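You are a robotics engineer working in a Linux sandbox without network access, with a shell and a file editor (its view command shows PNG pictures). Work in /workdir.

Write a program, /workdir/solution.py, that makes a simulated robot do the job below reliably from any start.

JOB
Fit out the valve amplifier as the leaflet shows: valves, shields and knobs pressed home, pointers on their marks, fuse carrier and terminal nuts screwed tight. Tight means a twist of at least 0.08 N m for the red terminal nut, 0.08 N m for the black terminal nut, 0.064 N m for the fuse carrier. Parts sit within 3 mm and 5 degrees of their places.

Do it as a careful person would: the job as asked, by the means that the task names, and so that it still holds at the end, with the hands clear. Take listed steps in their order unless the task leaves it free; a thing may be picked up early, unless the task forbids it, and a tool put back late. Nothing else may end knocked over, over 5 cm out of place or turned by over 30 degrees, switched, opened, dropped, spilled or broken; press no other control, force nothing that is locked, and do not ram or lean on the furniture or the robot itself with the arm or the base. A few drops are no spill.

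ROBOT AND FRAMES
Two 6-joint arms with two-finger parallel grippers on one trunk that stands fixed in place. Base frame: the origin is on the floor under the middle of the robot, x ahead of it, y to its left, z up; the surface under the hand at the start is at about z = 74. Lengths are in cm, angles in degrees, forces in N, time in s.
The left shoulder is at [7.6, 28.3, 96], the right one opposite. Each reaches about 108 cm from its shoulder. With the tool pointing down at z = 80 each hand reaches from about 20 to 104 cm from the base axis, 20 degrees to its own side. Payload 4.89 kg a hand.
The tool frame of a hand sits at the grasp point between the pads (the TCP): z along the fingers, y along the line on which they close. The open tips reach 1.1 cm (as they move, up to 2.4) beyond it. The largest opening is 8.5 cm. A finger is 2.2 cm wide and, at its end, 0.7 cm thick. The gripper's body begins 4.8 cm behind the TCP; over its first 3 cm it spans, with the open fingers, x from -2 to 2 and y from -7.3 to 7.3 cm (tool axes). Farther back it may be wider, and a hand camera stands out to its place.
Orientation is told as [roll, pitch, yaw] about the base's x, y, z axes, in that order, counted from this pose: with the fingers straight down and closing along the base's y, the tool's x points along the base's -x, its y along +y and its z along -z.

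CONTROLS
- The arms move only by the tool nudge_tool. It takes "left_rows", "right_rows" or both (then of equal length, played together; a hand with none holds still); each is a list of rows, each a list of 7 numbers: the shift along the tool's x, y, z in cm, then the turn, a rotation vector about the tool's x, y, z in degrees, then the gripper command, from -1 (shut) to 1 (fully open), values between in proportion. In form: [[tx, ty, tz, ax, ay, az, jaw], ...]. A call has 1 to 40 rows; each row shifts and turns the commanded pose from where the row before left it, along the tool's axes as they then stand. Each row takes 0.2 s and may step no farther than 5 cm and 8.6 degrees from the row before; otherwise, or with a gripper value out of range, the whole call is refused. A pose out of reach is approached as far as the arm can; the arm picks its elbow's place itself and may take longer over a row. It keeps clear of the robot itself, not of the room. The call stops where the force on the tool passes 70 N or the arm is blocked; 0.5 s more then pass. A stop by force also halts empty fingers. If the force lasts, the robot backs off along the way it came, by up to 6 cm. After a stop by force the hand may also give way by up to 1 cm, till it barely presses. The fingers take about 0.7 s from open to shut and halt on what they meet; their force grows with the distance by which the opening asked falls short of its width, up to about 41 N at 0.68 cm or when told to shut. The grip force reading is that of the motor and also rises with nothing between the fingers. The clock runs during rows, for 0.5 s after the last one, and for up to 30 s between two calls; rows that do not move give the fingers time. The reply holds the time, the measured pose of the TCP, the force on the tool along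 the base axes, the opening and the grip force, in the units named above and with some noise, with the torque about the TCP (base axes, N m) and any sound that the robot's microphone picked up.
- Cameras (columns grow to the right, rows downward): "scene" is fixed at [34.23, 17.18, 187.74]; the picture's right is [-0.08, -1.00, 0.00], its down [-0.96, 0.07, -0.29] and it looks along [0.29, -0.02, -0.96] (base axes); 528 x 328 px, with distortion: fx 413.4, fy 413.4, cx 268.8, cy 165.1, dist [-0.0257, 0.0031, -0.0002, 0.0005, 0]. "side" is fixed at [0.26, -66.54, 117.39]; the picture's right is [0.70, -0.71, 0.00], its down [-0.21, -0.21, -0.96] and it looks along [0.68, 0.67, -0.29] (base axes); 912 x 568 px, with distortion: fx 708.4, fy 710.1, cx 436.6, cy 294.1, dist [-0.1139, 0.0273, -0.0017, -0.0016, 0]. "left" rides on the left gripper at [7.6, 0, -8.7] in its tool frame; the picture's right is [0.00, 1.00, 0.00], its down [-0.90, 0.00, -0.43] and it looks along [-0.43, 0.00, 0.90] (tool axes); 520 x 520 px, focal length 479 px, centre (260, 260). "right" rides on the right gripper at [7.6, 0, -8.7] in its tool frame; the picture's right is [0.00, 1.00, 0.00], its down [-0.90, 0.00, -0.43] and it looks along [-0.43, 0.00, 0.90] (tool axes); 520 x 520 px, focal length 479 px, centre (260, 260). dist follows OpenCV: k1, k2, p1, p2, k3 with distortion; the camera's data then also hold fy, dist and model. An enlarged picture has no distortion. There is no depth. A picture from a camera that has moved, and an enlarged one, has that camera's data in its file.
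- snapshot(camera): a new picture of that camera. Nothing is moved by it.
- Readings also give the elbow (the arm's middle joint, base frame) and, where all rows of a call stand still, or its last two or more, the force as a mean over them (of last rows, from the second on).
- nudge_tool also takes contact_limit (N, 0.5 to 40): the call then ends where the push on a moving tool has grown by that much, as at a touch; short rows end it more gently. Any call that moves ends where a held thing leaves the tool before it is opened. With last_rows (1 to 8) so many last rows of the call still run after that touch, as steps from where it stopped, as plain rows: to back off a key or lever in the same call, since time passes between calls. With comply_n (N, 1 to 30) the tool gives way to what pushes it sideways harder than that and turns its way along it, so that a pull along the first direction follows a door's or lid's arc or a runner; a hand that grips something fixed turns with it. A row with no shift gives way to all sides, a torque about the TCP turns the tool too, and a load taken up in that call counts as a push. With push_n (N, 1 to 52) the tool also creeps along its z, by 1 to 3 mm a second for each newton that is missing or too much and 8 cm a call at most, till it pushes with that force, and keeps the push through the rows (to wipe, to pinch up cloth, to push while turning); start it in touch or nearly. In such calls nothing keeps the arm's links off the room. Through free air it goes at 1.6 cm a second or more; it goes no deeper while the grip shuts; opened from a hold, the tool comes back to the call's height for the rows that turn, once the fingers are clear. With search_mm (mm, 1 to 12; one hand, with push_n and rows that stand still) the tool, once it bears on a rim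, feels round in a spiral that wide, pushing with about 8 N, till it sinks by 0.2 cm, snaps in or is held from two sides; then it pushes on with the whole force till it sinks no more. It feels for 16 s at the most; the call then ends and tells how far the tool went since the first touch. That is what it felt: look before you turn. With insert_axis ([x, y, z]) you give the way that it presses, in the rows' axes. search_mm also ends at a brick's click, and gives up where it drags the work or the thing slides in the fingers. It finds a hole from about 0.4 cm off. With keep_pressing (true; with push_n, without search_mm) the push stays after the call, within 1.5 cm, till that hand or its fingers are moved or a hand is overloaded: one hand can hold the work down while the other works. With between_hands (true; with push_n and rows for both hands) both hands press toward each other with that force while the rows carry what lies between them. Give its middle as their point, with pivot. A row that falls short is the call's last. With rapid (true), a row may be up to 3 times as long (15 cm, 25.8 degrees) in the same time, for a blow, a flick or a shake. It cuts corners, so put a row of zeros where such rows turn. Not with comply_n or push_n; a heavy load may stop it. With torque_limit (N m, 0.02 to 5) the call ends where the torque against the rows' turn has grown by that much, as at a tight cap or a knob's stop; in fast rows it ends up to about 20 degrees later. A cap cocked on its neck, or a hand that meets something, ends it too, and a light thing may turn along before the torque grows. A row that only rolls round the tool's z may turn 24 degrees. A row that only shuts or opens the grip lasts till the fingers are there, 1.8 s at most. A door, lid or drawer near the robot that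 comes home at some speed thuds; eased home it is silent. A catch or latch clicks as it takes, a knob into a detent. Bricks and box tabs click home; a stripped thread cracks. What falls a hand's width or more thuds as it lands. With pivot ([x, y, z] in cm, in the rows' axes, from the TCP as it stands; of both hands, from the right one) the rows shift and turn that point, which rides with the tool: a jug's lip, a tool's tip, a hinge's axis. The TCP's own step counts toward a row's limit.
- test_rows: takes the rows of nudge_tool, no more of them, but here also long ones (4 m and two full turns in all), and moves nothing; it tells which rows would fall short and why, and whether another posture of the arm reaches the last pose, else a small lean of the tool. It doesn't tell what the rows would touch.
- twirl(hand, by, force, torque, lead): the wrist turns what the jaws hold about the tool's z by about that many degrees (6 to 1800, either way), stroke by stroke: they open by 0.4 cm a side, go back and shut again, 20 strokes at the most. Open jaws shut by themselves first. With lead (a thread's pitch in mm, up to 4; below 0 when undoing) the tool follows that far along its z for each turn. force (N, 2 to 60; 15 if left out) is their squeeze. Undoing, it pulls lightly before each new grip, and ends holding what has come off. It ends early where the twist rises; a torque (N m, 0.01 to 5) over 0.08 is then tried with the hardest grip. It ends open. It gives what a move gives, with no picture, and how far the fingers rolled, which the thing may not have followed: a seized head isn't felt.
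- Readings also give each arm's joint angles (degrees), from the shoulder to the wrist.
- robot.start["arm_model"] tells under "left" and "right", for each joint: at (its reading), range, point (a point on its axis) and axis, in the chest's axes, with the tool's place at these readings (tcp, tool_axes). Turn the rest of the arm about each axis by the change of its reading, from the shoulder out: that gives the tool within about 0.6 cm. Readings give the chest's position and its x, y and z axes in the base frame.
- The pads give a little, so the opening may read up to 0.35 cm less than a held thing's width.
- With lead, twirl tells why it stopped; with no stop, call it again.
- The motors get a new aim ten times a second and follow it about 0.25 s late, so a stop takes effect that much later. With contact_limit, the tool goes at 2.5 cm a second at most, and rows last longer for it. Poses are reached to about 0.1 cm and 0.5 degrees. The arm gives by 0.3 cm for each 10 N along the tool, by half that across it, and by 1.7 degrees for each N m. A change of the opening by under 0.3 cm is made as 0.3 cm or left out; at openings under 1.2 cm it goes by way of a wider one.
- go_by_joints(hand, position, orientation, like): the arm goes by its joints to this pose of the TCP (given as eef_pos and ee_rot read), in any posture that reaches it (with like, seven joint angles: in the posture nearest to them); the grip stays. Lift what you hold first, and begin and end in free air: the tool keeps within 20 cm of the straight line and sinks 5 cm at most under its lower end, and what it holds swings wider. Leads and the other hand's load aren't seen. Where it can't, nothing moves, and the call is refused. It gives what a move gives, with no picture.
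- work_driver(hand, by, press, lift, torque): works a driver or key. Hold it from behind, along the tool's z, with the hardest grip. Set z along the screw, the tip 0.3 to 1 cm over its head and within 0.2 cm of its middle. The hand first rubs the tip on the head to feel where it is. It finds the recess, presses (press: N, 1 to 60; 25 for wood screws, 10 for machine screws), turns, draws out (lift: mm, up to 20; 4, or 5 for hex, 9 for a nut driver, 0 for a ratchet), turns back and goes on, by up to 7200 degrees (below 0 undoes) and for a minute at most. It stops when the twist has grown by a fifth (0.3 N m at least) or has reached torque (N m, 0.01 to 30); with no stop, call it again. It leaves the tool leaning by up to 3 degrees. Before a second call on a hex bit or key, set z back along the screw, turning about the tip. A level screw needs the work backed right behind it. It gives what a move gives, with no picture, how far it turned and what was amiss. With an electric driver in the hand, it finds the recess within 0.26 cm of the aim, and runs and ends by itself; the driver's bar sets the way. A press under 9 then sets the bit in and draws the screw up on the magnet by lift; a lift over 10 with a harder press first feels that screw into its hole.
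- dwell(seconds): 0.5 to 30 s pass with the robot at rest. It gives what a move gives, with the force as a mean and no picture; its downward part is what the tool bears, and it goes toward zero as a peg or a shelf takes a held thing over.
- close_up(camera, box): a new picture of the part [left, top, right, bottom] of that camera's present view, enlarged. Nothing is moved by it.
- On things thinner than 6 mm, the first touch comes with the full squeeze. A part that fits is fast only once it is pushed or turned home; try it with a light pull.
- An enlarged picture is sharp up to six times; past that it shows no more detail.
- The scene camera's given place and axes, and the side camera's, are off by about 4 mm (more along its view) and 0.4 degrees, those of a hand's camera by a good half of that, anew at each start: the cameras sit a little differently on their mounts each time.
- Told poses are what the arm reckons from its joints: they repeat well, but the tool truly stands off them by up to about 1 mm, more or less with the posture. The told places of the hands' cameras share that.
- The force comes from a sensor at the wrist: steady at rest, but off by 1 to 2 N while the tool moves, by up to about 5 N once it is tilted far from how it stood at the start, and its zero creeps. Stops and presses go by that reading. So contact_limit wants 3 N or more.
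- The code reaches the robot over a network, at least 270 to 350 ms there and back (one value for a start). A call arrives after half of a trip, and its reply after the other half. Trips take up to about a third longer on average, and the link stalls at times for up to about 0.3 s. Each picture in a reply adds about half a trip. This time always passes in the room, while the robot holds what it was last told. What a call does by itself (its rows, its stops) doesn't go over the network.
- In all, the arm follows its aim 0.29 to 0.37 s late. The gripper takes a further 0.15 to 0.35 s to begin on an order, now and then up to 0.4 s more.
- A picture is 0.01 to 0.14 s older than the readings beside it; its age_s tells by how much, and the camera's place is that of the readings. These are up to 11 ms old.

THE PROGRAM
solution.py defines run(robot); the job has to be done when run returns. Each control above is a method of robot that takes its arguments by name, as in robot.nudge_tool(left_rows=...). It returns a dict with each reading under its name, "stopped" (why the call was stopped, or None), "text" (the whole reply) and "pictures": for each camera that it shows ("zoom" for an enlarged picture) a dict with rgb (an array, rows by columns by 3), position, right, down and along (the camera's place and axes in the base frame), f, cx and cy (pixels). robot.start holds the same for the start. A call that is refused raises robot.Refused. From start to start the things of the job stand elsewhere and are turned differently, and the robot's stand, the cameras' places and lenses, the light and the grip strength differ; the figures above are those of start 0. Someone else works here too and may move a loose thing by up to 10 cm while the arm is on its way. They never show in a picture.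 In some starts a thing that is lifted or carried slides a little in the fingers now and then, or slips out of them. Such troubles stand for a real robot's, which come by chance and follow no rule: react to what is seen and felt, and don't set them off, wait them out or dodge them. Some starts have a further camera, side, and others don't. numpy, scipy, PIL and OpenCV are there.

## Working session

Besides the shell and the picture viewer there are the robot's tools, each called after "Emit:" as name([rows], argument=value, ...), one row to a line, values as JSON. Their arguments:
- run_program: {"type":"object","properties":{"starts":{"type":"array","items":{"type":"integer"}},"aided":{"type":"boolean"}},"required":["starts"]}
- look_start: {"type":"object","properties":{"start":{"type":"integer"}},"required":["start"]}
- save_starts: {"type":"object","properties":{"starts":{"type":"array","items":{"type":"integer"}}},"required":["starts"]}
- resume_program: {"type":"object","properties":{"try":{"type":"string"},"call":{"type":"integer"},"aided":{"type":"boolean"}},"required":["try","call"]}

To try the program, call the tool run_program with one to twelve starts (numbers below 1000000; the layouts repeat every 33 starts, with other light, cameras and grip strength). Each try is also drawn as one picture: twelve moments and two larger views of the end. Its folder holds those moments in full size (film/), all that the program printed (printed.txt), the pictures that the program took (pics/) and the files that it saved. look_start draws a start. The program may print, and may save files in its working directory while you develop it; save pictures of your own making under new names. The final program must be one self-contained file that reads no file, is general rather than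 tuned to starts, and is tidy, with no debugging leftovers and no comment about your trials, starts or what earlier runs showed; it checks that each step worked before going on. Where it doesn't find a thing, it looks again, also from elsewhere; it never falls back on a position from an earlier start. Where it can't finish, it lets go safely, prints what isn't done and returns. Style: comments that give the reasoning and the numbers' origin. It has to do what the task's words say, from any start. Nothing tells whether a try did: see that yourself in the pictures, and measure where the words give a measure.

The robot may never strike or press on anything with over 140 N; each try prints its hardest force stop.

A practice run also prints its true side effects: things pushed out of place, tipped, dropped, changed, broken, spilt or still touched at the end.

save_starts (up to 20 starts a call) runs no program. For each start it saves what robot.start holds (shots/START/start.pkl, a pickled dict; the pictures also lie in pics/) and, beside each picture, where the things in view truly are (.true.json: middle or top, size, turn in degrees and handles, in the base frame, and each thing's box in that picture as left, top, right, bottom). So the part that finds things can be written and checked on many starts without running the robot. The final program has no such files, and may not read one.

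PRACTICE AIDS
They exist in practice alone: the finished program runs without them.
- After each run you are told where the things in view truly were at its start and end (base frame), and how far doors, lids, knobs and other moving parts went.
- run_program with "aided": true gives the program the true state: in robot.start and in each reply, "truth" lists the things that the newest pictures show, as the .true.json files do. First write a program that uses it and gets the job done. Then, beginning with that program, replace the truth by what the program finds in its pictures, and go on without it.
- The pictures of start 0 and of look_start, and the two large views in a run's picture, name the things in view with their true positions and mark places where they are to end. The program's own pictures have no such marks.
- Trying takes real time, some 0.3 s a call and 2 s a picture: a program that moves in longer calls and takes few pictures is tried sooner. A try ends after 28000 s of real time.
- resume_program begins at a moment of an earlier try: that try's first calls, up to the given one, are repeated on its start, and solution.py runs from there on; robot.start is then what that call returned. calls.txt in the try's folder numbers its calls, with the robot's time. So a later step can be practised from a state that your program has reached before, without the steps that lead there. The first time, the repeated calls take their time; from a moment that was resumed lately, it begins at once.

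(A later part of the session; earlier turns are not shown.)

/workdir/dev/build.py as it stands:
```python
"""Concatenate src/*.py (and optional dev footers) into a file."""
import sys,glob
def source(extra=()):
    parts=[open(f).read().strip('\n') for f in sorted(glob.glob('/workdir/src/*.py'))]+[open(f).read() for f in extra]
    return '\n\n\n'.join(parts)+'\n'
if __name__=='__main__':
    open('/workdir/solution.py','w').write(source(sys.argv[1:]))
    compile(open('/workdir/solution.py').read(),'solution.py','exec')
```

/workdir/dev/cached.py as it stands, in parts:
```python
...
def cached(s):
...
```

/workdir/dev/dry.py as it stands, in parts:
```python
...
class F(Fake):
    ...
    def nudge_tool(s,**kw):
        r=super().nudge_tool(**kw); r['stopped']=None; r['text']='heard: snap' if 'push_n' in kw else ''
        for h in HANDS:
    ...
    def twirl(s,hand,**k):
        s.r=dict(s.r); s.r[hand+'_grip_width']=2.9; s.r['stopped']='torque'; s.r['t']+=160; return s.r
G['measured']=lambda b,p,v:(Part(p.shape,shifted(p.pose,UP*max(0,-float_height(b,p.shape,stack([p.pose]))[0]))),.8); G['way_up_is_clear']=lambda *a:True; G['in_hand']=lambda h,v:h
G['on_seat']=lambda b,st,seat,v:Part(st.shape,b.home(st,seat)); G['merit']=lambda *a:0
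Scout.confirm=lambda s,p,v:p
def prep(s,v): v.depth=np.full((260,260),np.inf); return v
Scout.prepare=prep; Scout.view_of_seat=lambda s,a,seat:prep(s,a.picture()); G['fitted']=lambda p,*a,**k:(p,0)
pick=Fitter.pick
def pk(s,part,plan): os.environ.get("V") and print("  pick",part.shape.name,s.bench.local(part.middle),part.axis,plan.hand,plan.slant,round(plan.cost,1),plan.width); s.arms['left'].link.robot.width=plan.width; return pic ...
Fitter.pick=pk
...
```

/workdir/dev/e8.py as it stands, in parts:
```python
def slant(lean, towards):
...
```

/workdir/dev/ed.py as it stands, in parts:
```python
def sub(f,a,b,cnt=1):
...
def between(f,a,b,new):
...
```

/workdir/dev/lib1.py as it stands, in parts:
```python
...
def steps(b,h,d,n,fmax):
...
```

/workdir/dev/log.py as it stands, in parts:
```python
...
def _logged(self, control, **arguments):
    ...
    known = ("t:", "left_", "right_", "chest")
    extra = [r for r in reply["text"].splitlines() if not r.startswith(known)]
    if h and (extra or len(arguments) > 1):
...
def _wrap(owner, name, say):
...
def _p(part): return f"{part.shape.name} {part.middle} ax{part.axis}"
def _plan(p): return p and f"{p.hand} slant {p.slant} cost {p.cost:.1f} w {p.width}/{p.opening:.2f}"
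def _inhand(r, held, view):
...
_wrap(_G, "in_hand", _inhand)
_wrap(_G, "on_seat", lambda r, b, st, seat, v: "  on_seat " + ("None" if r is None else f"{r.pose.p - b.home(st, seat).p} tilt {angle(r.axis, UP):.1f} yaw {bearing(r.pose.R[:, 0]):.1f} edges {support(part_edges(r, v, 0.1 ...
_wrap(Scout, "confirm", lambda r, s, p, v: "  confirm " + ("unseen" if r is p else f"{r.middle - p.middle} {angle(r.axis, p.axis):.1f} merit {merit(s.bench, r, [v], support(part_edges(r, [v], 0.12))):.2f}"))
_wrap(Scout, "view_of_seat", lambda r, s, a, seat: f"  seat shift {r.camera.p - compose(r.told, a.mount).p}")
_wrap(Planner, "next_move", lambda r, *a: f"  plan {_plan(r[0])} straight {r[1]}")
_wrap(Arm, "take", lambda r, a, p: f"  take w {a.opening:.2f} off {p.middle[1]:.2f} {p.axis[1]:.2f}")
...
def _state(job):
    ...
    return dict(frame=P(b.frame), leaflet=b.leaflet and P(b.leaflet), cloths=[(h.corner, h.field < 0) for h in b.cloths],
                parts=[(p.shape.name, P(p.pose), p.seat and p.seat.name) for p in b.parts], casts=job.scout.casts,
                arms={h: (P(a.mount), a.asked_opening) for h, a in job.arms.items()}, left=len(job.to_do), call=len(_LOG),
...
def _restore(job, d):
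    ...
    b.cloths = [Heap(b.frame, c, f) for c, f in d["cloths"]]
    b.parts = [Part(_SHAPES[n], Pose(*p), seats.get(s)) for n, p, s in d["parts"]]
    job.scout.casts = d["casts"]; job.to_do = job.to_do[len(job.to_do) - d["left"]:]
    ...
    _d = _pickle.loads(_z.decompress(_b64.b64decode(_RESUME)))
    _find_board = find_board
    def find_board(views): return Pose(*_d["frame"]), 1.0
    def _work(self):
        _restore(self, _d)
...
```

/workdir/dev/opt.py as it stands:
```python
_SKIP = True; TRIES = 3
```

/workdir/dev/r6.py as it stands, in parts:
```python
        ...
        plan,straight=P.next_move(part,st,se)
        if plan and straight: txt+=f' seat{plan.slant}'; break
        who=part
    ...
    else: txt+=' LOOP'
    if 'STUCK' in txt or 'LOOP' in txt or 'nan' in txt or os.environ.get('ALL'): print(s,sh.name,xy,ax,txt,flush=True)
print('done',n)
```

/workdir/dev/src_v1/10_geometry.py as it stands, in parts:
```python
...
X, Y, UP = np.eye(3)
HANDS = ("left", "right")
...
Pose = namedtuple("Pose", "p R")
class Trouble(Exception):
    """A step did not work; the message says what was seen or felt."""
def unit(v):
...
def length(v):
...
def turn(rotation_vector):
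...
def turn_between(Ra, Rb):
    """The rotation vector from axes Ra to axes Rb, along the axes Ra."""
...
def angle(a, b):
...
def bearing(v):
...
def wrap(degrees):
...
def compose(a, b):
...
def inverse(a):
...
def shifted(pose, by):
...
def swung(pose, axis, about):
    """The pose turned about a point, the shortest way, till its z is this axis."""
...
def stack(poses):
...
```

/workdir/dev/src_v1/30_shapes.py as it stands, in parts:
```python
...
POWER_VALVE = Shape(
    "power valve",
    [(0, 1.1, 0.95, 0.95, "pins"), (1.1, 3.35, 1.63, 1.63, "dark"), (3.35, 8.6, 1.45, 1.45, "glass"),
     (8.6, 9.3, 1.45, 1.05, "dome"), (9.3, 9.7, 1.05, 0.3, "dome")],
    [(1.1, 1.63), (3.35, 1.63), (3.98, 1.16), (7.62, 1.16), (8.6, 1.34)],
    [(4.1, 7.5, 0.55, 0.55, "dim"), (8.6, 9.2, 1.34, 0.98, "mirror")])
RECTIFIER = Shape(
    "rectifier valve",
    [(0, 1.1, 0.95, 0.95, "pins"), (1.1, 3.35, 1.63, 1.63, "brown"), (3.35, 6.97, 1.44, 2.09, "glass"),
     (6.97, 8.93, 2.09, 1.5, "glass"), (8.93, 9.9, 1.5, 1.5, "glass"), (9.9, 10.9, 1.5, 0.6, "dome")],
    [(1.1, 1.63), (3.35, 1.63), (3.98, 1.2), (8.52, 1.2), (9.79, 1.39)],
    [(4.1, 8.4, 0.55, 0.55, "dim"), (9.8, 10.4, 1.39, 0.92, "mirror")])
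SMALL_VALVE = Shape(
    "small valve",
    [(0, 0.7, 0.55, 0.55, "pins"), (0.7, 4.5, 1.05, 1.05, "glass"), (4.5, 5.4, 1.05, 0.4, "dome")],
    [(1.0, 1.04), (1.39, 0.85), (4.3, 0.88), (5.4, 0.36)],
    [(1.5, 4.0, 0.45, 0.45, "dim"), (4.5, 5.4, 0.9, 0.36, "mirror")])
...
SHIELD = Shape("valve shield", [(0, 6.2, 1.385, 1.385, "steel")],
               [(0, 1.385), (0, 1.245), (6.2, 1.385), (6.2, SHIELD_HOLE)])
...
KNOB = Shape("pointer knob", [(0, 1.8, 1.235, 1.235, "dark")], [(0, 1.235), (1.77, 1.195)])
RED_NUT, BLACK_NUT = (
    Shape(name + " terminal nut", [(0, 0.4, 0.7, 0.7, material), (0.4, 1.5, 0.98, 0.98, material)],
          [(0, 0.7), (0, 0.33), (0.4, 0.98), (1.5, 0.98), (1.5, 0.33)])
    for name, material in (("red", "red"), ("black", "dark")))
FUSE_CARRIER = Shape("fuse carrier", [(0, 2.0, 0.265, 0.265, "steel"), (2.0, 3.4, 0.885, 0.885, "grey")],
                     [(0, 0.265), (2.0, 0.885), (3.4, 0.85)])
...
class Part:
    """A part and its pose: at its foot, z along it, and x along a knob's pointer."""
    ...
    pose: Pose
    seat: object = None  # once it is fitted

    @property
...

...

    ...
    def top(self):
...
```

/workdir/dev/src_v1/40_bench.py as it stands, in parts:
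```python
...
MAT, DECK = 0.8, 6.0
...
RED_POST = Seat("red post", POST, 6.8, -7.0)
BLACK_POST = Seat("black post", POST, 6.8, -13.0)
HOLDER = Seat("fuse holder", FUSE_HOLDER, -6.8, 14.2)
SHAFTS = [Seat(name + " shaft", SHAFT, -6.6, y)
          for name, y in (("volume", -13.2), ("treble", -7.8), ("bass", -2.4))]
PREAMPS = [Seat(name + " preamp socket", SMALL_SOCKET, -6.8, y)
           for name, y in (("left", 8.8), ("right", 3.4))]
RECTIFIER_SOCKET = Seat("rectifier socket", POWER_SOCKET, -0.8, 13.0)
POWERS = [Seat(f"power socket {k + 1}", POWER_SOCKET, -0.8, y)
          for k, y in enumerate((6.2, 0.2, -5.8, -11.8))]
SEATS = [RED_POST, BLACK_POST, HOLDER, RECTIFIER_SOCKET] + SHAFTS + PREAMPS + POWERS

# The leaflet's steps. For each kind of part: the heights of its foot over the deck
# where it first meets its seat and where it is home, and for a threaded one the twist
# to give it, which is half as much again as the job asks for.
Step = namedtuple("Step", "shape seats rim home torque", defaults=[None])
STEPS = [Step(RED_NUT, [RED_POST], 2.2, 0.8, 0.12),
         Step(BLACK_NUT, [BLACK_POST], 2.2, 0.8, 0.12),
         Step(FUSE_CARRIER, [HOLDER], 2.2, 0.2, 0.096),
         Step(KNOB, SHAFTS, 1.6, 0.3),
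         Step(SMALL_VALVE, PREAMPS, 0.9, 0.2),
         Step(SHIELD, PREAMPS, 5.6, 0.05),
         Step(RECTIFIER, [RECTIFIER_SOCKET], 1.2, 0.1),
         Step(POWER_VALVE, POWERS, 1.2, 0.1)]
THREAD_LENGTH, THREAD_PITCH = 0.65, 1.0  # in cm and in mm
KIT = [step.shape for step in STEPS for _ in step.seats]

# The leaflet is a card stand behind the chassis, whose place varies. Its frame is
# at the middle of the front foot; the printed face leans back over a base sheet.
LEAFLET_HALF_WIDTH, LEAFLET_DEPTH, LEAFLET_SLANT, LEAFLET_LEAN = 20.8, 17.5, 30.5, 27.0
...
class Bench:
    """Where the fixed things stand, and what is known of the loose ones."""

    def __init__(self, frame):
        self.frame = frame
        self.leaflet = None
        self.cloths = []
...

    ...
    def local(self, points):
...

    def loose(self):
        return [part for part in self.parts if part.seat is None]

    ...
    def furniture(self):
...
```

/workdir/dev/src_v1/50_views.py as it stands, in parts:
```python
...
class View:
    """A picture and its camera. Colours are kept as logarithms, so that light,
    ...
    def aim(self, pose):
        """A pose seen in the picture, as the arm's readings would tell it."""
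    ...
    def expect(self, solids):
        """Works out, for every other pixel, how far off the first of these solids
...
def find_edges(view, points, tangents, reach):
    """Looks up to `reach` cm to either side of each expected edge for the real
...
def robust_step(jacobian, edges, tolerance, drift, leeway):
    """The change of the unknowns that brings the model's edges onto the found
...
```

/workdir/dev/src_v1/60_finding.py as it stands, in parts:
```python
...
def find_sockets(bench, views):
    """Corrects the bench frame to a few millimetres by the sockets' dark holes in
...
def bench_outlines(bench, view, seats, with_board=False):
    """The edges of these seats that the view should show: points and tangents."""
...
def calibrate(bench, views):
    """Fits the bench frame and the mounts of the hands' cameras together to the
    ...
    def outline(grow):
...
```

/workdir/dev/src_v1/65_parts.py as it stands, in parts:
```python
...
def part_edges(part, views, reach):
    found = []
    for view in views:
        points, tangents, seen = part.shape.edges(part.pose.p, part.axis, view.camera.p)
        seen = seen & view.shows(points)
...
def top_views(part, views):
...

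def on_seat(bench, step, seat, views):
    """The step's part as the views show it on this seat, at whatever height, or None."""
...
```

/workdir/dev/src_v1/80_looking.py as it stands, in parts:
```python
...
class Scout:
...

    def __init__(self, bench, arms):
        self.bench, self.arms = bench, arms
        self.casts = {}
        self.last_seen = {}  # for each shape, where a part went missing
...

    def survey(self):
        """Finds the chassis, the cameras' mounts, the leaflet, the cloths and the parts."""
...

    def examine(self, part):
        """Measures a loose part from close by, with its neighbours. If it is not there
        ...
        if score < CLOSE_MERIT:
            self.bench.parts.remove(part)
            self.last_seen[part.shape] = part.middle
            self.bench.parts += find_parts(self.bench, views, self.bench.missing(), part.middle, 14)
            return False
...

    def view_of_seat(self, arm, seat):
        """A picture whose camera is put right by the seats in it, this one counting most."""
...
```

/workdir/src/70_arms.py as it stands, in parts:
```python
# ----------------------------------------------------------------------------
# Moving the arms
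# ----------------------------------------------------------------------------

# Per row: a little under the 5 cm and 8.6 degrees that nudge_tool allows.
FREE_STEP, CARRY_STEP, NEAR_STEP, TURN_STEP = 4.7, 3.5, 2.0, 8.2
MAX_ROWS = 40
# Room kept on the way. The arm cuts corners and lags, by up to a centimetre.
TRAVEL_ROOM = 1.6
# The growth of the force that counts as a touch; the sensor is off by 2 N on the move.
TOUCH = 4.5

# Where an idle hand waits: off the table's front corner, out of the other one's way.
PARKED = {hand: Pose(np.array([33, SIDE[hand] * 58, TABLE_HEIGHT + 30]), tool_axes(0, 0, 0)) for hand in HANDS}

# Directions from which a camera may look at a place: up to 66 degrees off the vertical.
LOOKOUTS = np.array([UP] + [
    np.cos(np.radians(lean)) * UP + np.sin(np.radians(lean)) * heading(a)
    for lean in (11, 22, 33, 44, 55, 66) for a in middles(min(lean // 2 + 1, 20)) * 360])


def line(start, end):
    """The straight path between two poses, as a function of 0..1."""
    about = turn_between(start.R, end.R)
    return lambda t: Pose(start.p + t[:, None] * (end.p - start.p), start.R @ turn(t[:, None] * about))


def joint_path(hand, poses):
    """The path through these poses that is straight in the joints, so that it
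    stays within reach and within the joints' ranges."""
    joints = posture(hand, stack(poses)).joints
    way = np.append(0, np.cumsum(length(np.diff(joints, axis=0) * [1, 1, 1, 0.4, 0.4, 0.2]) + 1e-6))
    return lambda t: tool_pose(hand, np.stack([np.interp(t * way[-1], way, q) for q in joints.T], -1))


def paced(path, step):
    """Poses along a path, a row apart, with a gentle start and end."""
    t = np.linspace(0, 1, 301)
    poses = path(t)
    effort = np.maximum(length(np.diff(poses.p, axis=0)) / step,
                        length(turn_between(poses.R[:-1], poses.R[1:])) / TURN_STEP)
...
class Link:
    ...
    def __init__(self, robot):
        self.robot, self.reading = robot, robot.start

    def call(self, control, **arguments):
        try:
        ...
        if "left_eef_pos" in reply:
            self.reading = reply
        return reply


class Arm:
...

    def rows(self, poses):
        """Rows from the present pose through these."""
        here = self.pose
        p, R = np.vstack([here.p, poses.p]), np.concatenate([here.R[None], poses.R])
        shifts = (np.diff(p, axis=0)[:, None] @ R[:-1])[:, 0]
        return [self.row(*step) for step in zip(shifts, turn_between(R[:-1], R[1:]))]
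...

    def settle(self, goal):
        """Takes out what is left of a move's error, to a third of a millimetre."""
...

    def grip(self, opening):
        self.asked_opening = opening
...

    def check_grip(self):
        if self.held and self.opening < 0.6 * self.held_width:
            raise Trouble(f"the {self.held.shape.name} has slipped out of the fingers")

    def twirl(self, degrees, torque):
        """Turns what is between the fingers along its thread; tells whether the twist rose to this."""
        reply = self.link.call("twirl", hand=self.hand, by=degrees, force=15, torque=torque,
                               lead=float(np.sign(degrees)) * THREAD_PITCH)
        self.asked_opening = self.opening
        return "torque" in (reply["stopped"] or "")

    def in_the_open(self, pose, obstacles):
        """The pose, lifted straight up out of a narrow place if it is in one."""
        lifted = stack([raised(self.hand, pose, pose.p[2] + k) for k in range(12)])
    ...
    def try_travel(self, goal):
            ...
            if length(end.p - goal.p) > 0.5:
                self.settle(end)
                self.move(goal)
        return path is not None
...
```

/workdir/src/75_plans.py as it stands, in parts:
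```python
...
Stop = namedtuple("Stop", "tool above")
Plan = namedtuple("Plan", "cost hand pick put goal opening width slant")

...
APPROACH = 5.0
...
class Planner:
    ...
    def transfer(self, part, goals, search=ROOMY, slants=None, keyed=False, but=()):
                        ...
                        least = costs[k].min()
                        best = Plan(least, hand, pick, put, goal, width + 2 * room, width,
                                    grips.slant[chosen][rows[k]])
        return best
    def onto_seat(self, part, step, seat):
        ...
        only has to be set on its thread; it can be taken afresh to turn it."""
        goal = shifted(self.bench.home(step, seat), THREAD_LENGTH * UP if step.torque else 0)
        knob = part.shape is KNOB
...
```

```bash
cd /workdir && python - <<'E'
import sys; sys.path.insert(0,'dev')
from ed import *
f='src/40_bench.py'
between(f,"# The leaflet's steps.","KIT = ",'''# The leaflet's steps. For each kind of part: the heights of its foot over the deck
# where it first meets its seat and where it is home. For a threaded one also how far
# the thread draws it down, and the twist to give it: half as much again as the job
# asks for, since the wrist's reading is off by about 0.02 N m.
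Step = namedtuple("Step", "shape seats rim home thread torque", defaults=[0, None])
STEPS = [Step(RED_NUT, [RED_POST], 2.2, 0.8, 0.65, 0.12),
         Step(BLACK_NUT, [BLACK_POST], 2.2, 0.8, 0.65, 0.12),
         Step(FUSE_CARRIER, [HOLDER], 2.2, 0.2, 0.3, 0.096),
         Step(KNOB, SHAFTS, 1.6, 0.3),
         Step(SMALL_VALVE, PREAMPS, 0.9, 0.2),
         Step(SHIELD, PREAMPS, 5.6, 0.05),
         Step(RECTIFIER, [RECTIFIER_SOCKET], 1.2, 0.1),
         Step(POWER_VALVE, POWERS, 1.2, 0.1)]
THREAD_PITCH = 1.0  # in mm
# The job allows 0.3 cm and 5 degrees; the rest is left for the error of measuring.
HOME_TOLERANCE, POINTER_TOLERANCE = 0.25, 3.5
''')
sub(f,'''    def loose(self):
''','''    def pointer_error(self, part):
        """How far a knob must turn, seen from above, to point at its mark."""
        if part.shape is not KNOB:
            return 0.0
        return wrap(bearing(self.frame.R[:, 0]) - bearing(part.pose.R[:, 0]))

    def stands_high(self, part, step):
        return self.local(part.pose.p)[2] > DECK + step.home + HOME_TOLERANCE

    def flaw(self, part, step):
        """What is still wrong with a part on its seat, or None."""
        if abs(self.pointer_error(part)) > POINTER_TOLERANCE:
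            return "points beside its mark"
        if not part.fast:
            return "is not tight" if step.thread else "has not snapped in"
        return "stands too high" if self.stands_high(part, step) else None

    def on_seat(self, step, seat):
        return next((a for a in self.parts if a.shape is step.shape and a.seat is seat), None)

    def loose(self):
''')
f='src/30_shapes.py'
sub(f,"    seat: object = None  # once it is fitted\n","    seat: object = None  # once it stands on it\n    fast: bool = False  # once it was heard to snap in, or felt to be tight\n")

f='src/65_parts.py'
between(f,"def on_seat(",None,'''def seen_on_seat(bench, step, seat, views):
    """The step's part as the views show it on this seat, or None. From above its height
    shows poorly, so it counts as home unless another height suits clearly better."""
    home = bench.home(step, seat)
    part, edges = fitted(Part(step.shape, home), views, [0.05, 0.05, 0.08, 0.02, 0.02, 0.01],
                         reaches=(0.15, 0.1))
    best = edges + 0.05
    for height in np.arange(0.25, step.rim - step.home + 0.2, 0.25):
        other, its_edges = fitted(Part(step.shape, shifted(home, height * UP)), views,
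                                  [0.05, 0.05, 0.2, 0.02, 0.02, 0.01], reaches=(0.2, 0.15, 0.1))
        if its_edges > best:
            part, edges, best = other, its_edges, its_edges
    if edges < SURE_MERIT:
        return None
    if step.shape is KNOB and top_views(part, views):
        part = read_pointer(part, top_views(part, views))[0]
    return part
''')

f='src/70_arms.py'
sub(f,'''        self.robot, self.reading = robot, robot.start
''','''        self.robot, self.reading = robot, robot.start
        self.snaps = 0  # how often a push fit was heard to go home
''')
sub(f,'''            self.reading = reply
''','''            self.reading = reply
        self.snaps += "snap" in str(reply.get("heard"))
''')
sub(f,'''    def rows(self, poses):
        """Rows from the present pose through these."""
        here = self.pose
        p, R = np.vstack([here.p, poses.p]), np.concatenate([here.R[None], poses.R])
''','''    def rows(self, *legs):
        """Rows from the present pose through these stacks of poses."""
        p, R = map(np.concatenate, zip(stack([self.pose]), *legs))
''')
between(f,"    def settle(","    def grip(",'''    def feel(self, start, goal, step):
        """Goes to a start close by and from there straight to the goal, unless it
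        touches something first; tells whether it did."""
        legs = paced(line(self.pose, start), step), paced(line(start, goal), step)
        reply = self.nudge(self.rows(*legs), contact_limit=TOUCH)
        self.check_grip()
        return bool(reply["stopped"])

    def push(self, force, **search):
        """Pushes straight down with this force, and eases off again."""
        down = -self.pose.R[2]
        self.nudge([self.row()] * 8, push_n=force, insert_axis=down.tolist(), **search)
        self.check_grip()
        # The arm gives 0.3 cm for each 10 N. A search takes that load off by itself.
        if not search:
            self.nudge([self.row(-0.016 * force * down)] * 2)

''')
between(f,"    def twirl(","    def in_the_open(",'''    def twirl(self, degrees, torque):
        """Turns what is between the fingers along its thread. Gives how far the fingers
        rolled before the twist rose to this torque, or None if it never did."""
        reply = self.link.call("twirl", hand=self.hand, by=degrees, force=15, torque=torque,
                               lead=float(np.sign(degrees)) * THREAD_PITCH)
        self.asked_opening = self.opening
        return abs(reply["fingers rolled"]) if "torque" in (reply["stopped"] or "") else None

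''')
sub(f,"                self.settle(end)\n","")

f='src/75_plans.py'
sub(f,'''Plan = namedtuple("Plan", "cost hand pick put goal opening width slant")''','''Plan = namedtuple("Plan", "cost hand pick put goal opening width")''')
sub(f,'''width + 2 * room, width,
                                    grips.slant[chosen][rows[k]])''','''width + 2 * room, width)''')
sub(f,"THREAD_LENGTH * UP if step.torque else 0)","step.thread * UP)")

f='src/80_looking.py'
between(f,"    def survey(self):","        for view in views:\n            view.expect(bench.furniture()[:-2])",'''    def scene(self):
        return View(self.link.call("snapshot", camera="scene")["pictures"]["scene"], "scene")

    def locate_bench(self):
        """Finds the board from above and then the chassis from close by. If that fails,
        the board is sought afresh, with the arms out of the way and in the hands'
        pictures too. Gives those pictures and the mounts of their cameras."""
        views, overview = [], View(self.link.robot.start["pictures"]["scene"], "scene")
        for _ in range(3):
            self.bench.frame, outline = find_board([overview] + views)
            if outline > 0.35:
                views = self.tour()
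                find_sockets(self.bench, views)
                mounts, edges = calibrate(self.bench, views)
                if edges > 0.55:
                    return views, mounts
            for arm in self.arms.values():
                arm.park()
            overview = self.scene()
        raise Trouble("the chassis does not show clearly in the pictures")

    def survey(self):
        """Finds the chassis, the cameras' mounts, the leaflet, the cloths and the parts."""
        bench = self.bench
        views, mounts = self.locate_bench()
''')
sub(f,'''    def __init__(self, bench, arms):
        self.bench, self.arms = bench, arms
''','''    def __init__(self, link, bench, arms):
        self.link, self.bench, self.arms = link, bench, arms
''')
between(f,"    def view_of_seat(",None,'''    def put_right(self, view, seat, held=None):
        """The view, with its camera put right by the seats in it, this one counting most."""
        load = [] if held is None else Part(held.shape, compose(view.tool, held.pose)).solids()
        view.expect(self.bench.obstacles(but=SEATS) + load)
        near = [a for a in SEATS if np.hypot(a.x - seat.x, a.y - seat.y) < 9]
        drift = np.zeros(3)
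        for reach in (0.25, 0.15, 0.1):
            outlines = [bench_outlines(self.bench, view, seats) for seats in (near, [seat])]
            found = [find_edges(view, *outline, reach) for outline in outlines if len(outline[0]) > 5]
            if found:
                step = robust_step(-np.vstack([a.normals for a in found]), found, reach / 2, drift, [0.07] * 3)
                view.camera, view.tool = shifted(view.camera, step), shifted(view.tool, step)
                drift += step
        return self.prepare(view)

    def view_of_seat(self, arm, seat):
        return self.put_right(arm.picture(), seat, arm.held)

    def inspect(self, part, step, arm=None):
        """Measures a part that should be on its seat, first from where this arm is. What
        is missing or looks wrong is looked at from other sides too. If the part is not
        there, it is forgotten. Tells whether it is there."""
        seat, part.seat = part.seat, None
        others = (self.put_right(view, seat) for view in self.views_of(part.middle, CLOSE))
        views = [self.view_of_seat(arm, seat) if arm else next(others)]
        while True:
            seen = seen_on_seat(self.bench, step, seat, views)
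            # A part that is not fast yet may well stand high.
            if len(views) == 3 or (seen and not (part.fast and self.bench.stands_high(seen, step))
                                   and abs(self.bench.pointer_error(seen)) <= POINTER_TOLERANCE):
                break
            views.append(next(others))
        if seen:
            part.pose, part.seat = seen.pose, seat
        else:
            self.forget(part)
        return bool(seen)
''')
sub(f,'''            self.bench.parts.remove(part)
            self.last_seen[part.shape] = part.middle
            self.bench.parts += find''','''            self.forget(part)
            self.bench.parts += find''')
sub(f,'''    def examine(self, part):''','''    def forget(self, part):
        self.bench.parts.remove(part)
        self.last_seen[part.shape] = part.middle

    def examine(self, part):''')

open('src/85_handling.py','w').write('''# ----------------------------------------------------------------------------
# Handling the parts
# ----------------------------------------------------------------------------

# A held part waits this far above its seat while it is measured.
HOVER = 1.3
# Push fits take 45 N at the most, and the pads hold about 30 N along a part.
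START_PUSH, GRIP_PUSH, FINGER_PUSH = 7, 30, 49


class Fitter:
    """The moves that touch a part."""

    def __init__(self, link, bench, arms, scout, planner):
        self.link, self.bench, self.arms = link, bench, arms
        self.scout, self.planner = scout, planner

    def pick(self, part, plan):
        """Takes the part and lifts it. Gives the arm."""
        arm = self.arms[plan.hand]
        arm.other.park()
        arm.asked_opening = plan.opening
        arm.travel(plan.pick.above)
        view = self.scout.prepare(arm.picture())
        seen = self.scout.confirm(part, view)
        change = compose(seen.pose, inverse(part.pose))
        tool, above = (view.aim(compose(change, pose)) for pose in plan.pick)
        part.pose = seen.pose
        amiss = None
        if arm.feel(above, tool, 0.4):
            # Just short of the goal it is only the ground under the fingertips.
            if length(arm.pose.p - tool.p) > 0.35:
                amiss = f"the hand met something on its way to the {part.shape.name}"
            arm.move(shifted(arm.pose, 0.3 * unit(above.p - tool.p)))
        if not amiss:
            arm.grip(0)
            # The opening may read up to 0.35 cm less than the width.
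            if not -0.4 < arm.opening - plan.width < 0.25:
                amiss = f"the fingers shut to {arm.opening:.1f} cm on the {part.shape.name}"
                arm.grip(plan.opening)
        if amiss:
            self.planner.failed.append(plan.pick.tool)
            arm.move(above)
            raise Trouble(amiss)
        arm.take(Part(part.shape, compose(inverse(arm.pose), view.aim(part.pose))))
        self.bench.parts.remove(part)
        arm.move(above)
        return arm

    def leave(self, arm, seat=None):
        """Notes the held part as standing where it is now."""
        part = Part(arm.held.shape, compose(arm.pose, arm.held.pose), seat)
        self.bench.parts.append(part)
        arm.held = None
        return part

    def withdraw(self, arm):
        arm.move(raised(arm.hand, arm.pose, arm.pose.p[2] + APPROACH))

    def put_down(self, arm):
        """Sets the held part down at a free place, feeling for the table."""
        width = arm.opening
        stop = self.planner.put_down(arm.hand, arm.held, round(width, 1))
        arm.travel(stop.above)
        if not arm.feel(stop.above, shifted(stop.tool, 0.6 * UP), 0.4):
            arm.feel(arm.pose, shifted(stop.tool, -0.3 * UP), 0.15)
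        self.leave(arm)
        arm.grip(width + 1.2)
        self.withdraw(arm)

    def line_up(self, arm, hover, seat):
        """The pose of the tool that holds the part in this pose over its seat. One
        picture shows both, so that the errors of the camera's place drop out. If that
        pose is far from the present one, the hand goes there and looks again."""
        name = arm.held.shape.name
        for _ in range(4):
            view = self.scout.view_of_seat(arm, seat)
            arm.held = in_hand(arm.held, view)
            now = compose(view.tool, arm.held.pose)
            goal = hover if arm.held.shape is KNOB else Pose(hover.p, swung(now, UP, now.p).R)
            tool = view.aim(compose(goal, inverse(arm.held.pose)))
            ends = stack([tool, shifted(tool, -HOVER * UP)])
            if arm.room(ends, arm.obstacles(), with_load=False).min() < -0.1:
                raise Trouble(f"the {name} has slid too far in the fingers")
            if length(goal.p - now.p) < 0.45 and length(turn_between(goal.R, now.R)) < 3:
                return tool
            arm.move(tool)
        raise Trouble(f"the {name} does not come to rest over the {seat.name}")

    def insert(self, arm, plan, step, seat):
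        """Lowers the held part into its seat. A push fit is pushed home as far as the
        grip can, and a threaded part is set on its thread. Gives the part."""
        depth = DECK + step.rim + HOVER - self.bench.local(plan.goal.p)[2]
        hover, snaps = shifted(plan.goal, depth * UP), self.link.snaps
        arm.travel(raised(arm.hand, plan.put.tool, plan.put.tool.p[2] + depth))
        for _ in range(3):
            start = self.line_up(arm, hover, seat)
            arm.feel(start, shifted(start, -(depth + 0.3) * UP), 0.2 if depth < 4 else 0.3)
            if not step.thread or start.p[2] - arm.pose.p[2] < depth - 0.3:
                arm.push(START_PUSH if step.thread else GRIP_PUSH, search_mm=4)
            if self.link.snaps > snaps or start.p[2] - arm.pose.p[2] > HOVER + 0.3:
                part = self.leave(arm, seat)
                part.fast = self.link.snaps > snaps and not step.thread
                return part
            arm.move(start)
        raise Trouble(f"the {step.shape.name} does not find its way onto the {seat.name}")

    def come_down(self, part, width, height, rolls=(0,)):
        """Lowers a hand from above till its fingertips are at this height on a part
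        that stands on its seat. Gives the arm."""
        hand, stop = self.planner.from_above(part, width, height, rolls)
        arm = self.arms[hand]
        arm.other.park()
        arm.travel(shifted(stop.above, 0.5 * UP))
        arm.grip(width and width + 1.1)
        view = self.scout.view_of_seat(arm, part.seat)
        tool, above = map(view.aim, stop)
        if arm.feel(above, tool, 0.3) and width and arm.pose.p[2] > tool.p[2] + 0.4:
            raise Trouble(f"the hand met something on its way to the {part.shape.name}")
        return arm

    def press(self, part):
        """Presses a part home with the shut fingertips on its top. No push fit takes more
        than this, so one that stays silent was home before. Gives the arm."""
        arm = self.come_down(part, 0, part.shape.length)
        arm.push(FINGER_PUSH)
        part.fast = True
        self.withdraw(arm)
        return arm

    def screw(self, part, step, arm=None):
        """Screws a part tight, with the hand that still holds it from above if there
        is one. Gives the arm."""
        if arm is None:
            grip = part.shape.sections[-1]
            arm = self.come_down(part, 2 * grip.r0, grip.s0 + 0.2, range(0, 181, 15))
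        if part.fast:
            # It went tight before it was home, so it sits askew: back it off first.
            arm.twirl(-720, 2 * step.torque)
        # A call gives about three turns, and the longest thread has six and a half.
        # It is tight once a fresh grip can't turn it any farther.
        rolled = (arm.twirl(1800, step.torque) for _ in range(7))
        part.fast = any(degrees is not None and degrees < 60 for degrees in rolled)
        self.withdraw(arm)
        return arm

    def turn_to_mark(self, knob):
        """Turns a knob on its shaft till it points at its mark. Gives the arm."""
        error, width = self.bench.pointer_error(knob), 2 * KNOB.radius
        arm = self.come_down(knob, width, 0.5, sorted({0, -15 * round(error / 15)}, key=abs))
        arm.grip(0)
        arm.move(Pose(arm.pose.p, turn(error * UP) @ arm.pose.R))
        arm.grip(width + 1.1)
        self.withdraw(arm)
        return arm
''')

open('src/90_job.py','w').write('''# ----------------------------------------------------------------------------
# The job
# ----------------------------------------------------------------------------

# Moves and mishaps allowed for one seat. Clearing the way, laying the part down to
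# take it anew, setting it in and pressing it come to four without any mishap.
ATTEMPTS = 14


class Job:
    def __init__(self, robot):
        self.link, self.bench = Link(robot), Bench()
        self.arms = {hand: Arm(hand, self.link, self.bench) for hand in HANDS}
        self.arms["left"].other, self.arms["right"].other = self.arms["right"], self.arms["left"]
        self.scout, self.planner = Scout(self.link, self.bench, self.arms), Planner(self.bench)
        self.fitter = Fitter(self.link, self.bench, self.arms, self.scout, self.planner)
        self.to_do = [(step, seat) for step in STEPS for seat in step.seats]

    def next_part(self, step):
        """A loose part for this step, just examined. Of like parts, the left one
        goes to the left seat, so that the arms keep to their sides."""
        onward = step.seats[-1].y - step.seats[0].y
        for _ in range(4):
            if not self.bench.loose(step.shape):
                self.scout.search(step.shape)
            if parts := self.bench.loose(step.shape):
                part = min(parts, key=lambda part: onward * self.bench.local(part.middle)[1])
                if self.scout.examine(part):
                    return part
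        raise Trouble(f"the {step.shape.name} is nowhere to be seen")

    def clear_the_way(self, part):
        other = self.planner.in_the_way(part)
        if other is None:
            raise Trouble(f"no hand can get at the {part.shape.name}")
        if self.scout.examine(other) and (plan := self.planner.aside(other)):
            self.fitter.put_down(self.fitter.pick(other, plan))

    def fetch(self, step, seat):
        """Brings a part to the seat, or else does what has to come first."""
        part = self.next_part(step)
        plan, straight = self.planner.next_move(part, step, seat)
        if plan is None:
            self.clear_the_way(part)
        elif not straight:
            self.fitter.put_down(self.fitter.pick(part, plan))
        else:
            arm = self.fitter.pick(part, plan)
            part = self.fitter.insert(arm, plan, step, seat)
            if step.thread and angle(arm.pose.R[:, 2], -UP) < 2:
                self.fitter.screw(part, step, arm)
            else:
                arm.grip(plan.opening)
                self.fitter.withdraw(arm)
            self.scout.inspect(part, step, arm)

    def make_good(self, part, step):
        """Does what a part on its seat still needs."""
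        if abs(self.bench.pointer_error(part)) > POINTER_TOLERANCE:
            arm = self.fitter.turn_to_mark(part)
        elif step.thread:
            arm = self.fitter.screw(part, step)
        else:
            arm = self.fitter.press(part)
        self.scout.inspect(part, step, arm)

    def free_hands(self):
        """Gets the hands out of narrow places and empty, after something went wrong."""
        for arm in self.arms.values():
            if arm.held and not arm.holds():
                self.scout.last_seen[arm.held.shape] = compose(arm.pose, arm.held.pose).p
                arm.held = None
            if arm.room(stack([arm.pose]), arm.obstacles())[0] < 1:
                self.fitter.withdraw(arm)
            if arm.held:
                self.fitter.put_down(arm)

    def recover(self, step, seat):
        """Frees the hands. A part that was lost over its seat may have fallen into it."""
        self.free_hands()
        home, lost_at = self.bench.home(step, seat), self.scout.last_seen.get(step.shape)
        if lost_at is not None and length((lost_at - home.p)[:2]) < 1.5:
            self.bench.parts.append(Part(step.shape, home, seat))
            del self.scout.last_seen[step.shape]
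        if part := self.bench.on_seat(step, seat):
            self.scout.inspect(part, step)

    def fit(self, step, seat):
        """Works at one seat till its part is home, whatever goes wrong on the way."""
        mishap = None
        for _ in range(ATTEMPTS):
            try:
                if mishap:
                    self.recover(step, seat)
                    mishap = None
                if part := self.bench.on_seat(step, seat):
                    self.make_good(part, step)
                else:
                    self.fetch(step, seat)
            except Trouble as trouble:
                mishap = trouble
                continue
            part = self.bench.on_seat(step, seat)
            flaw = self.bench.flaw(part, step) if part else f"is not on the {seat.name}"
            if flaw is None:
                return
        raise mishap or Trouble(f"the {step.shape.name} {flaw}")

    def work(self):
        self.scout.survey()
        while self.to_do:
            self.fit(*self.to_do[0])
            self.to_do.pop(0)

    def finish(self):
        self.free_hands()
        for arm in self.arms.values():
            arm.park()


def run(robot):
    job = Job(robot)
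    for stage in (job.work, job.finish):
        try:
            stage()
        except Trouble as trouble:
            print(f"Stopped: {trouble}.")
    for step, seat in job.to_do:
        print(f"Not done: the {step.shape.name} on the {seat.name}.")
    if not job.to_do:
        print("The amplifier is fitted out.")
''')
f='src/40_bench.py'
sub(f,'''    def __init__(self, frame):
        self.frame = frame
        self.leaflet = None''','''    def __init__(self, frame=None):
        self.frame = frame
        self.leaflet = None''')
sub(f,'''    def loose(self):
        return [part for part in self.parts if part.seat is None]''','''    def loose(self, shape=None):
        return [a for a in self.parts if a.seat is None and shape in (None, a.shape)]''')
f='src/70_arms.py'
sub(f,'''    def check_grip(self):
        if self.held and self.opening < 0.6 * self.held_width:''','''    def holds(self):
        return self.opening > 0.6 * self.held_width

    def check_grip(self):
        if self.held and not self.holds():''')

# dev tools
f='dev/log.py'
sub(f,'''def _plan(p): return p and f"{p.hand} slant {p.slant} cost {p.cost:.1f} w {p.width}/{p.opening:.2f}"''',
'''def _slant(p):
    h = compose(inverse(p.put.tool), p.goal).R[:, 2]
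    return "ends" if abs(h[1]) > .7 else round(float(np.degrees(np.arctan2(-h[0], -h[2]))))
def _plan(p): return p and f"{p.hand} slant {_slant(p)} lean {angle(p.pick.tool.R[:, 2], -UP):.0f} cost {p.cost:.1f} w {p.width}/{p.opening:.2f}"''')
sub(f,'''_wrap(_G, "on_seat", lambda r, b, st, seat, v: "  on_seat " + (''','''_wrap(_G, "find_board", lambda r, v: f"board {r[1]:.2f}")
_wrap(_G, "seen_on_seat", lambda r, b, st, seat, v: f"  on_seat({len(v)}) " + (''')
sub(f,"p.seat and p.seat.name) for","p.seat and p.seat.name, p.fast) for")
sub(f,"seats.get(s)) for n, p, s in","seats.get(s), fast) for n, p, s, fast in")
sub(f,'''    _find_board = find_board
    def find_board(views): return Pose(*_d["frame"]), 1.0
''','')
sub(f,'''_wrap(Scout, "view_of_seat", lambda r, s, a, seat: f"  seat shift {r.camera.p - compose(r.told, a.mount).p}")\n''','')
sub(f,'''    extra = [r for r in reply["text"].splitlines() if not r.startswith(known)]''','''    extra = [r for r in reply["text"].splitlines() if not r.startswith(known) and "joints allow" not in r]''')
open('dev/opt.py','w').write("_SKIP = True; ATTEMPTS = 8\n")
f='dev/dry.py'
sub(f,"r['text']='heard: snap' if 'push_n' in kw else ''","r['heard']='snap' if 'push_n' in kw else ''")
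sub(f,"s.r['stopped']='torque';","s.r['stopped']='torque'; s.r['fingers rolled']=10;")
sub(f,"G['on_seat']","G['seen_on_seat']")
sub(f,"Scout.view_of_seat=lambda s,a,seat:prep(s,a.picture())","Scout.put_right=lambda s,v,*a:prep(s,v)")
sub(f,"plan.hand,plan.slant,","plan.hand,")
for f in ('dev/r1.py','dev/r6.py'):
    s=open(f).read().replace("{p.slant}","{slant(p)}").replace("{plan.slant}","{slant(plan)}").replace("'nan' in","'ends' in"); open(f,'w').write(s)
open('dev/cached.py','a').write('''def slant(p):
    h = compose(inverse(p.put.tool), p.goal).R[:, 2]
    return "ends" if abs(h[1]) > .7 else round(float(np.degrees(np.arctan2(-h[0], -h[2]))))
''')
E
(timeout 560 python dev/dry.py 0 2 9 15 1 > /tmp/a.txt 2>&1 & timeout 560 python dev/dry.py 3 5 6 10 18 31 > /tmp/b.txt 2>&1; wait); cat /tmp/a.txt /tmp/b.txt | cut -c1-220
```

```text
0 left 0 robot time 1129.0 cpu 12
2 left 0 robot time 1165.6 cpu 10
9 left 0 robot time 1176.3 cpu 10
15 left 0 robot time 1165.3 cpu 10
1 left 0 robot time 1323.3 cpu 15
3 left 0 robot time 1153.7 cpu 13
5 left 0 robot time 1306.5 cpu 12
6 left 0 robot time 1228.6 cpu 9
10 left 0 robot time 1226.7 cpu 14
18 left 0 robot time 1257.6 cpu 14
31 left 0 robot time 1215.0 cpu 12
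```

```bash
cd /workdir && cat > dev/t_rec.py <<'E'
_line_up = Fitter.line_up
def _lu(self, arm, hover, seat):
    if arm.held.shape is KNOB: hover = Pose(hover.p, turn((10 if seat is SHAFTS[0] else -25) * UP) @ hover.R)
    return _line_up(self, arm, hover, seat)
Fitter.line_up = _lu
def _work(self):
    self.scout.survey()
    self.fit(STEPS[3], SHAFTS[0])
    self.fit(STEPS[3], SHAFTS[1])
    self.fit(STEPS[2], HOLDER)
    self.make_good(self.bench.on_seat(STEPS[2], HOLDER), STEPS[2])
    self.make_good(self.bench.on_seat(STEPS[3], SHAFTS[0]), STEPS[3])
Job.work = _work
E
python dev/build.py dev/opt.py dev/t_rec.py dev/log.py
```

```text
(no output)
```

Emit:
run_program(starts=[9,3])

```text
start 9: the program ran to its end; ended at 635 s after 183 calls; force stops 0; side effects: none; picture: runs/014_start9/film.png
truly, at the start (base frame, cm): rectifier valve middle [87.1, 33.9, 75.9], turned 28.0 degrees; power valve middle [87.0, 22.1, 76.0], turned -92.0 degrees; power valve middle [83.8, 14.5, 76.4], turned 175.0 degrees; power valve middle [73.3, -31.7, 76.4], turned 165.0 degrees; power valve middle [73.5, -46.8, 76.3], turned 152.0 degrees; small valve middle [69.0, 26.5, 79.0], turned -90.0 degrees; valve shield middle [55.8, 24.3, 76.2], turned 27.0 degrees; small valve middle [69.0, -32.0, 79.0], turned -90.0 degrees; valve shield middle [67.4, -42.8, 76.2], turned -9.0 degrees; pointer knob middle [53.7, -25.9, 75.7], turned 149.0 degrees; pointer knob middle [40.8, -21.0, 74.9], turned -150.0 degrees; pointer knob middle [46.4, -39.1, 74.9], turned -167.0 degrees; red terminal nut middle [60.5, 26.2, 75.5], turned -12.0 degrees; black terminal nut middle [53.9, 7.9, 75.5], turned 106.0 degrees; fuse carrier middle [70.6, 15.8, 75.7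], turned 139.0 degrees; teal recital t-shirt middle [63.9, 49.0, 77.5], its own corners (two of the hem, then the upper outer ends) [[55.8, 49.5, 74.2], [63.4, 51.3, 74.1], [65.5, 39.1, 74.1], [57.8, 56.3, 74.3]], the middle of its top edge [73.1, 43.7, 74.2], 17% lying open
truly, at the end (base frame, cm): rectifier valve middle [87.1, 33.9, 75.9], turned 28.0 degrees; power valve middle [87.1, 22.1, 76.0], turned -93.0 degrees; power valve middle [83.8, 14.5, 76.4], turned 175.0 degrees; power valve middle [73.3, -31.7, 76.4], turned 165.0 degrees; power valve middle [73.5, -46.8, 76.3], turned 153.0 degrees; small valve middle [69.0, 26.5, 79.0], turned -90.0 degrees; valve shield middle [55.9, 24.2, 76.2], turned 27.0 degrees; small valve middle [69.0, -32.0, 79.0], turned -90.0 degrees; valve shield middle [67.4, -42.8, 76.2], turned -9.0 degrees; pointer knob middle [66.4, -14.8, 81.2], turned -90.0 degrees; pointer knob middle [40.8, -21.0, 74.9], turned -150.0 degrees; pointer knob middle [66.4, -20.2, 81.2], turned -88.0 degrees; red terminal nut middle [60.5, 26.2, 75.5], turned -12.0 degrees; black terminal nut middle [53.9, 7.9, 75.5], turned 106.0 degrees; fuse carrier middle [66.2, 7.2, 81.9], turned 173.0 degrees; yellow patch plug middle [34.7, 60.9, 74.7], turned -90.0 degrees
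Not done: the red terminal nut on the red post.
Not done: the black terminal nut on the black post.
Not done: the fuse carrier on the fuse holder.
Not done: the pointer knob on the volume shaft.
Not done: the pointer knob on the treble shaft.
Not done: the pointer knob on the bass shaft.
Not done: the small valve on the left preamp socket.
Not done: the small valve on the right preamp socket.
Not done: the valve shield on the left preamp socket.
Not done: the valve shield on the right preamp socket.
Not done: the rectifier valve on the rectifier socket.
Not done: the power valve on the power socket 1.
Not done: the power valve on the power socket 2.
Not done: the power valve on the power socket 3.
Not done: the power valve on the power socket 4.

start 3: the program ran to its end; ended at 646 s after 180 calls; force stops 0; side effects: none; picture: runs/014_start3/film.png
truly, at the start (base frame, cm): rectifier valve middle [89.2, 30.0, 75.9], turned -17.0 degrees; power valve middle [84.7, 40.6, 76.3], turned 152.0 degrees; power valve middle [79.0, 26.0, 79.9], turned -90.0 degrees; power valve middle [86.6, -22.6, 76.0], turned -117.0 degrees; power valve middle [81.7, -34.5, 76.4], turned -89.0 degrees; small valve middle [69.0, 36.5, 79.0], turned -90.0 degrees; valve shield middle [53.1, 29.1, 76.2], turned 80.0 degrees; small valve middle [69.0, -22.0, 79.0], turned -90.0 degrees; valve shield middle [72.0, -31.0, 76.2], turned -124.0 degrees; pointer knob middle [50.4, -14.5, 74.9], turned 75.0 degrees; pointer knob middle [56.1, -7.3, 75.7], turned 173.0 degrees; pointer knob middle [63.5, -34.7, 75.7], turned 112.0 degrees; red terminal nut middle [62.4, 27.8, 75.5], turned -172.0 degrees; black terminal nut middle [53.6, 12.0, 75.5], turned -30.0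 degrees; fuse carrier middle [70.9, 40.0, 75.7], turned -120.0 degrees; amplifier chassis middle [73.0, 3.0, 80.5], turned -90.0 degrees
truly, at the end (base frame, cm): rectifier valve middle [89.2, 30.0, 75.9], turned -17.0 degrees; power valve middle [84.8, 40.6, 76.3], turned 151.0 degrees; power valve middle [79.0, 26.0, 79.9], turned -90.0 degrees; power valve middle [86.7, -22.6, 76.0], turned -119.0 degrees; power valve middle [81.7, -34.6, 76.4], turned -89.0 degrees; small valve middle [69.0, 36.5, 79.0], turned -90.0 degrees; valve shield middle [53.1, 29.0, 76.2], turned 80.0 degrees; small valve middle [69.0, -22.0, 79.0], turned -90.0 degrees; valve shield middle [72.0, -31.0, 76.2], turned -124.0 degrees; pointer knob middle [66.4, -4.8, 81.2], turned -90.0 degrees; pointer knob middle [56.1, -7.3, 75.7], turned 173.0 degrees; pointer knob middle [66.4, -10.2, 81.2], turned -90.0 degrees; red terminal nut middle [62.4, 27.8, 75.5], turned -172.0 degrees; black terminal nut middle [53.6, 12.0, 75.5], turned -30.0 degrees; fuse carrier middle [66.3, 17.2, 81.9], turned 174.0 degrees; yellow patch plug middle [34.7, 70.9, 74.7], turned -90.0 degrees
Not done: the red terminal nut on the red post.
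Not done: the black terminal nut on the black post.
Not done: the fuse carrier on the fuse holder.
Not done: the pointer knob on the volume shaft.
Not done: the pointer knob on the treble shaft.
Not done: the pointer knob on the bass shaft.
Not done: the small valve on the left preamp socket.
Not done: the small valve on the right preamp socket.
Not done: the valve shield on the left preamp socket.
Not done: the valve shield on the right preamp socket.
Not done: the rectifier valve on the rectifier socket.
Not done: the power valve on the power socket 1.
Not done: the power valve on the power socket 2.
Not done: the power valve on the power socket 3.
Not done: the power valve on the power socket 4.
```

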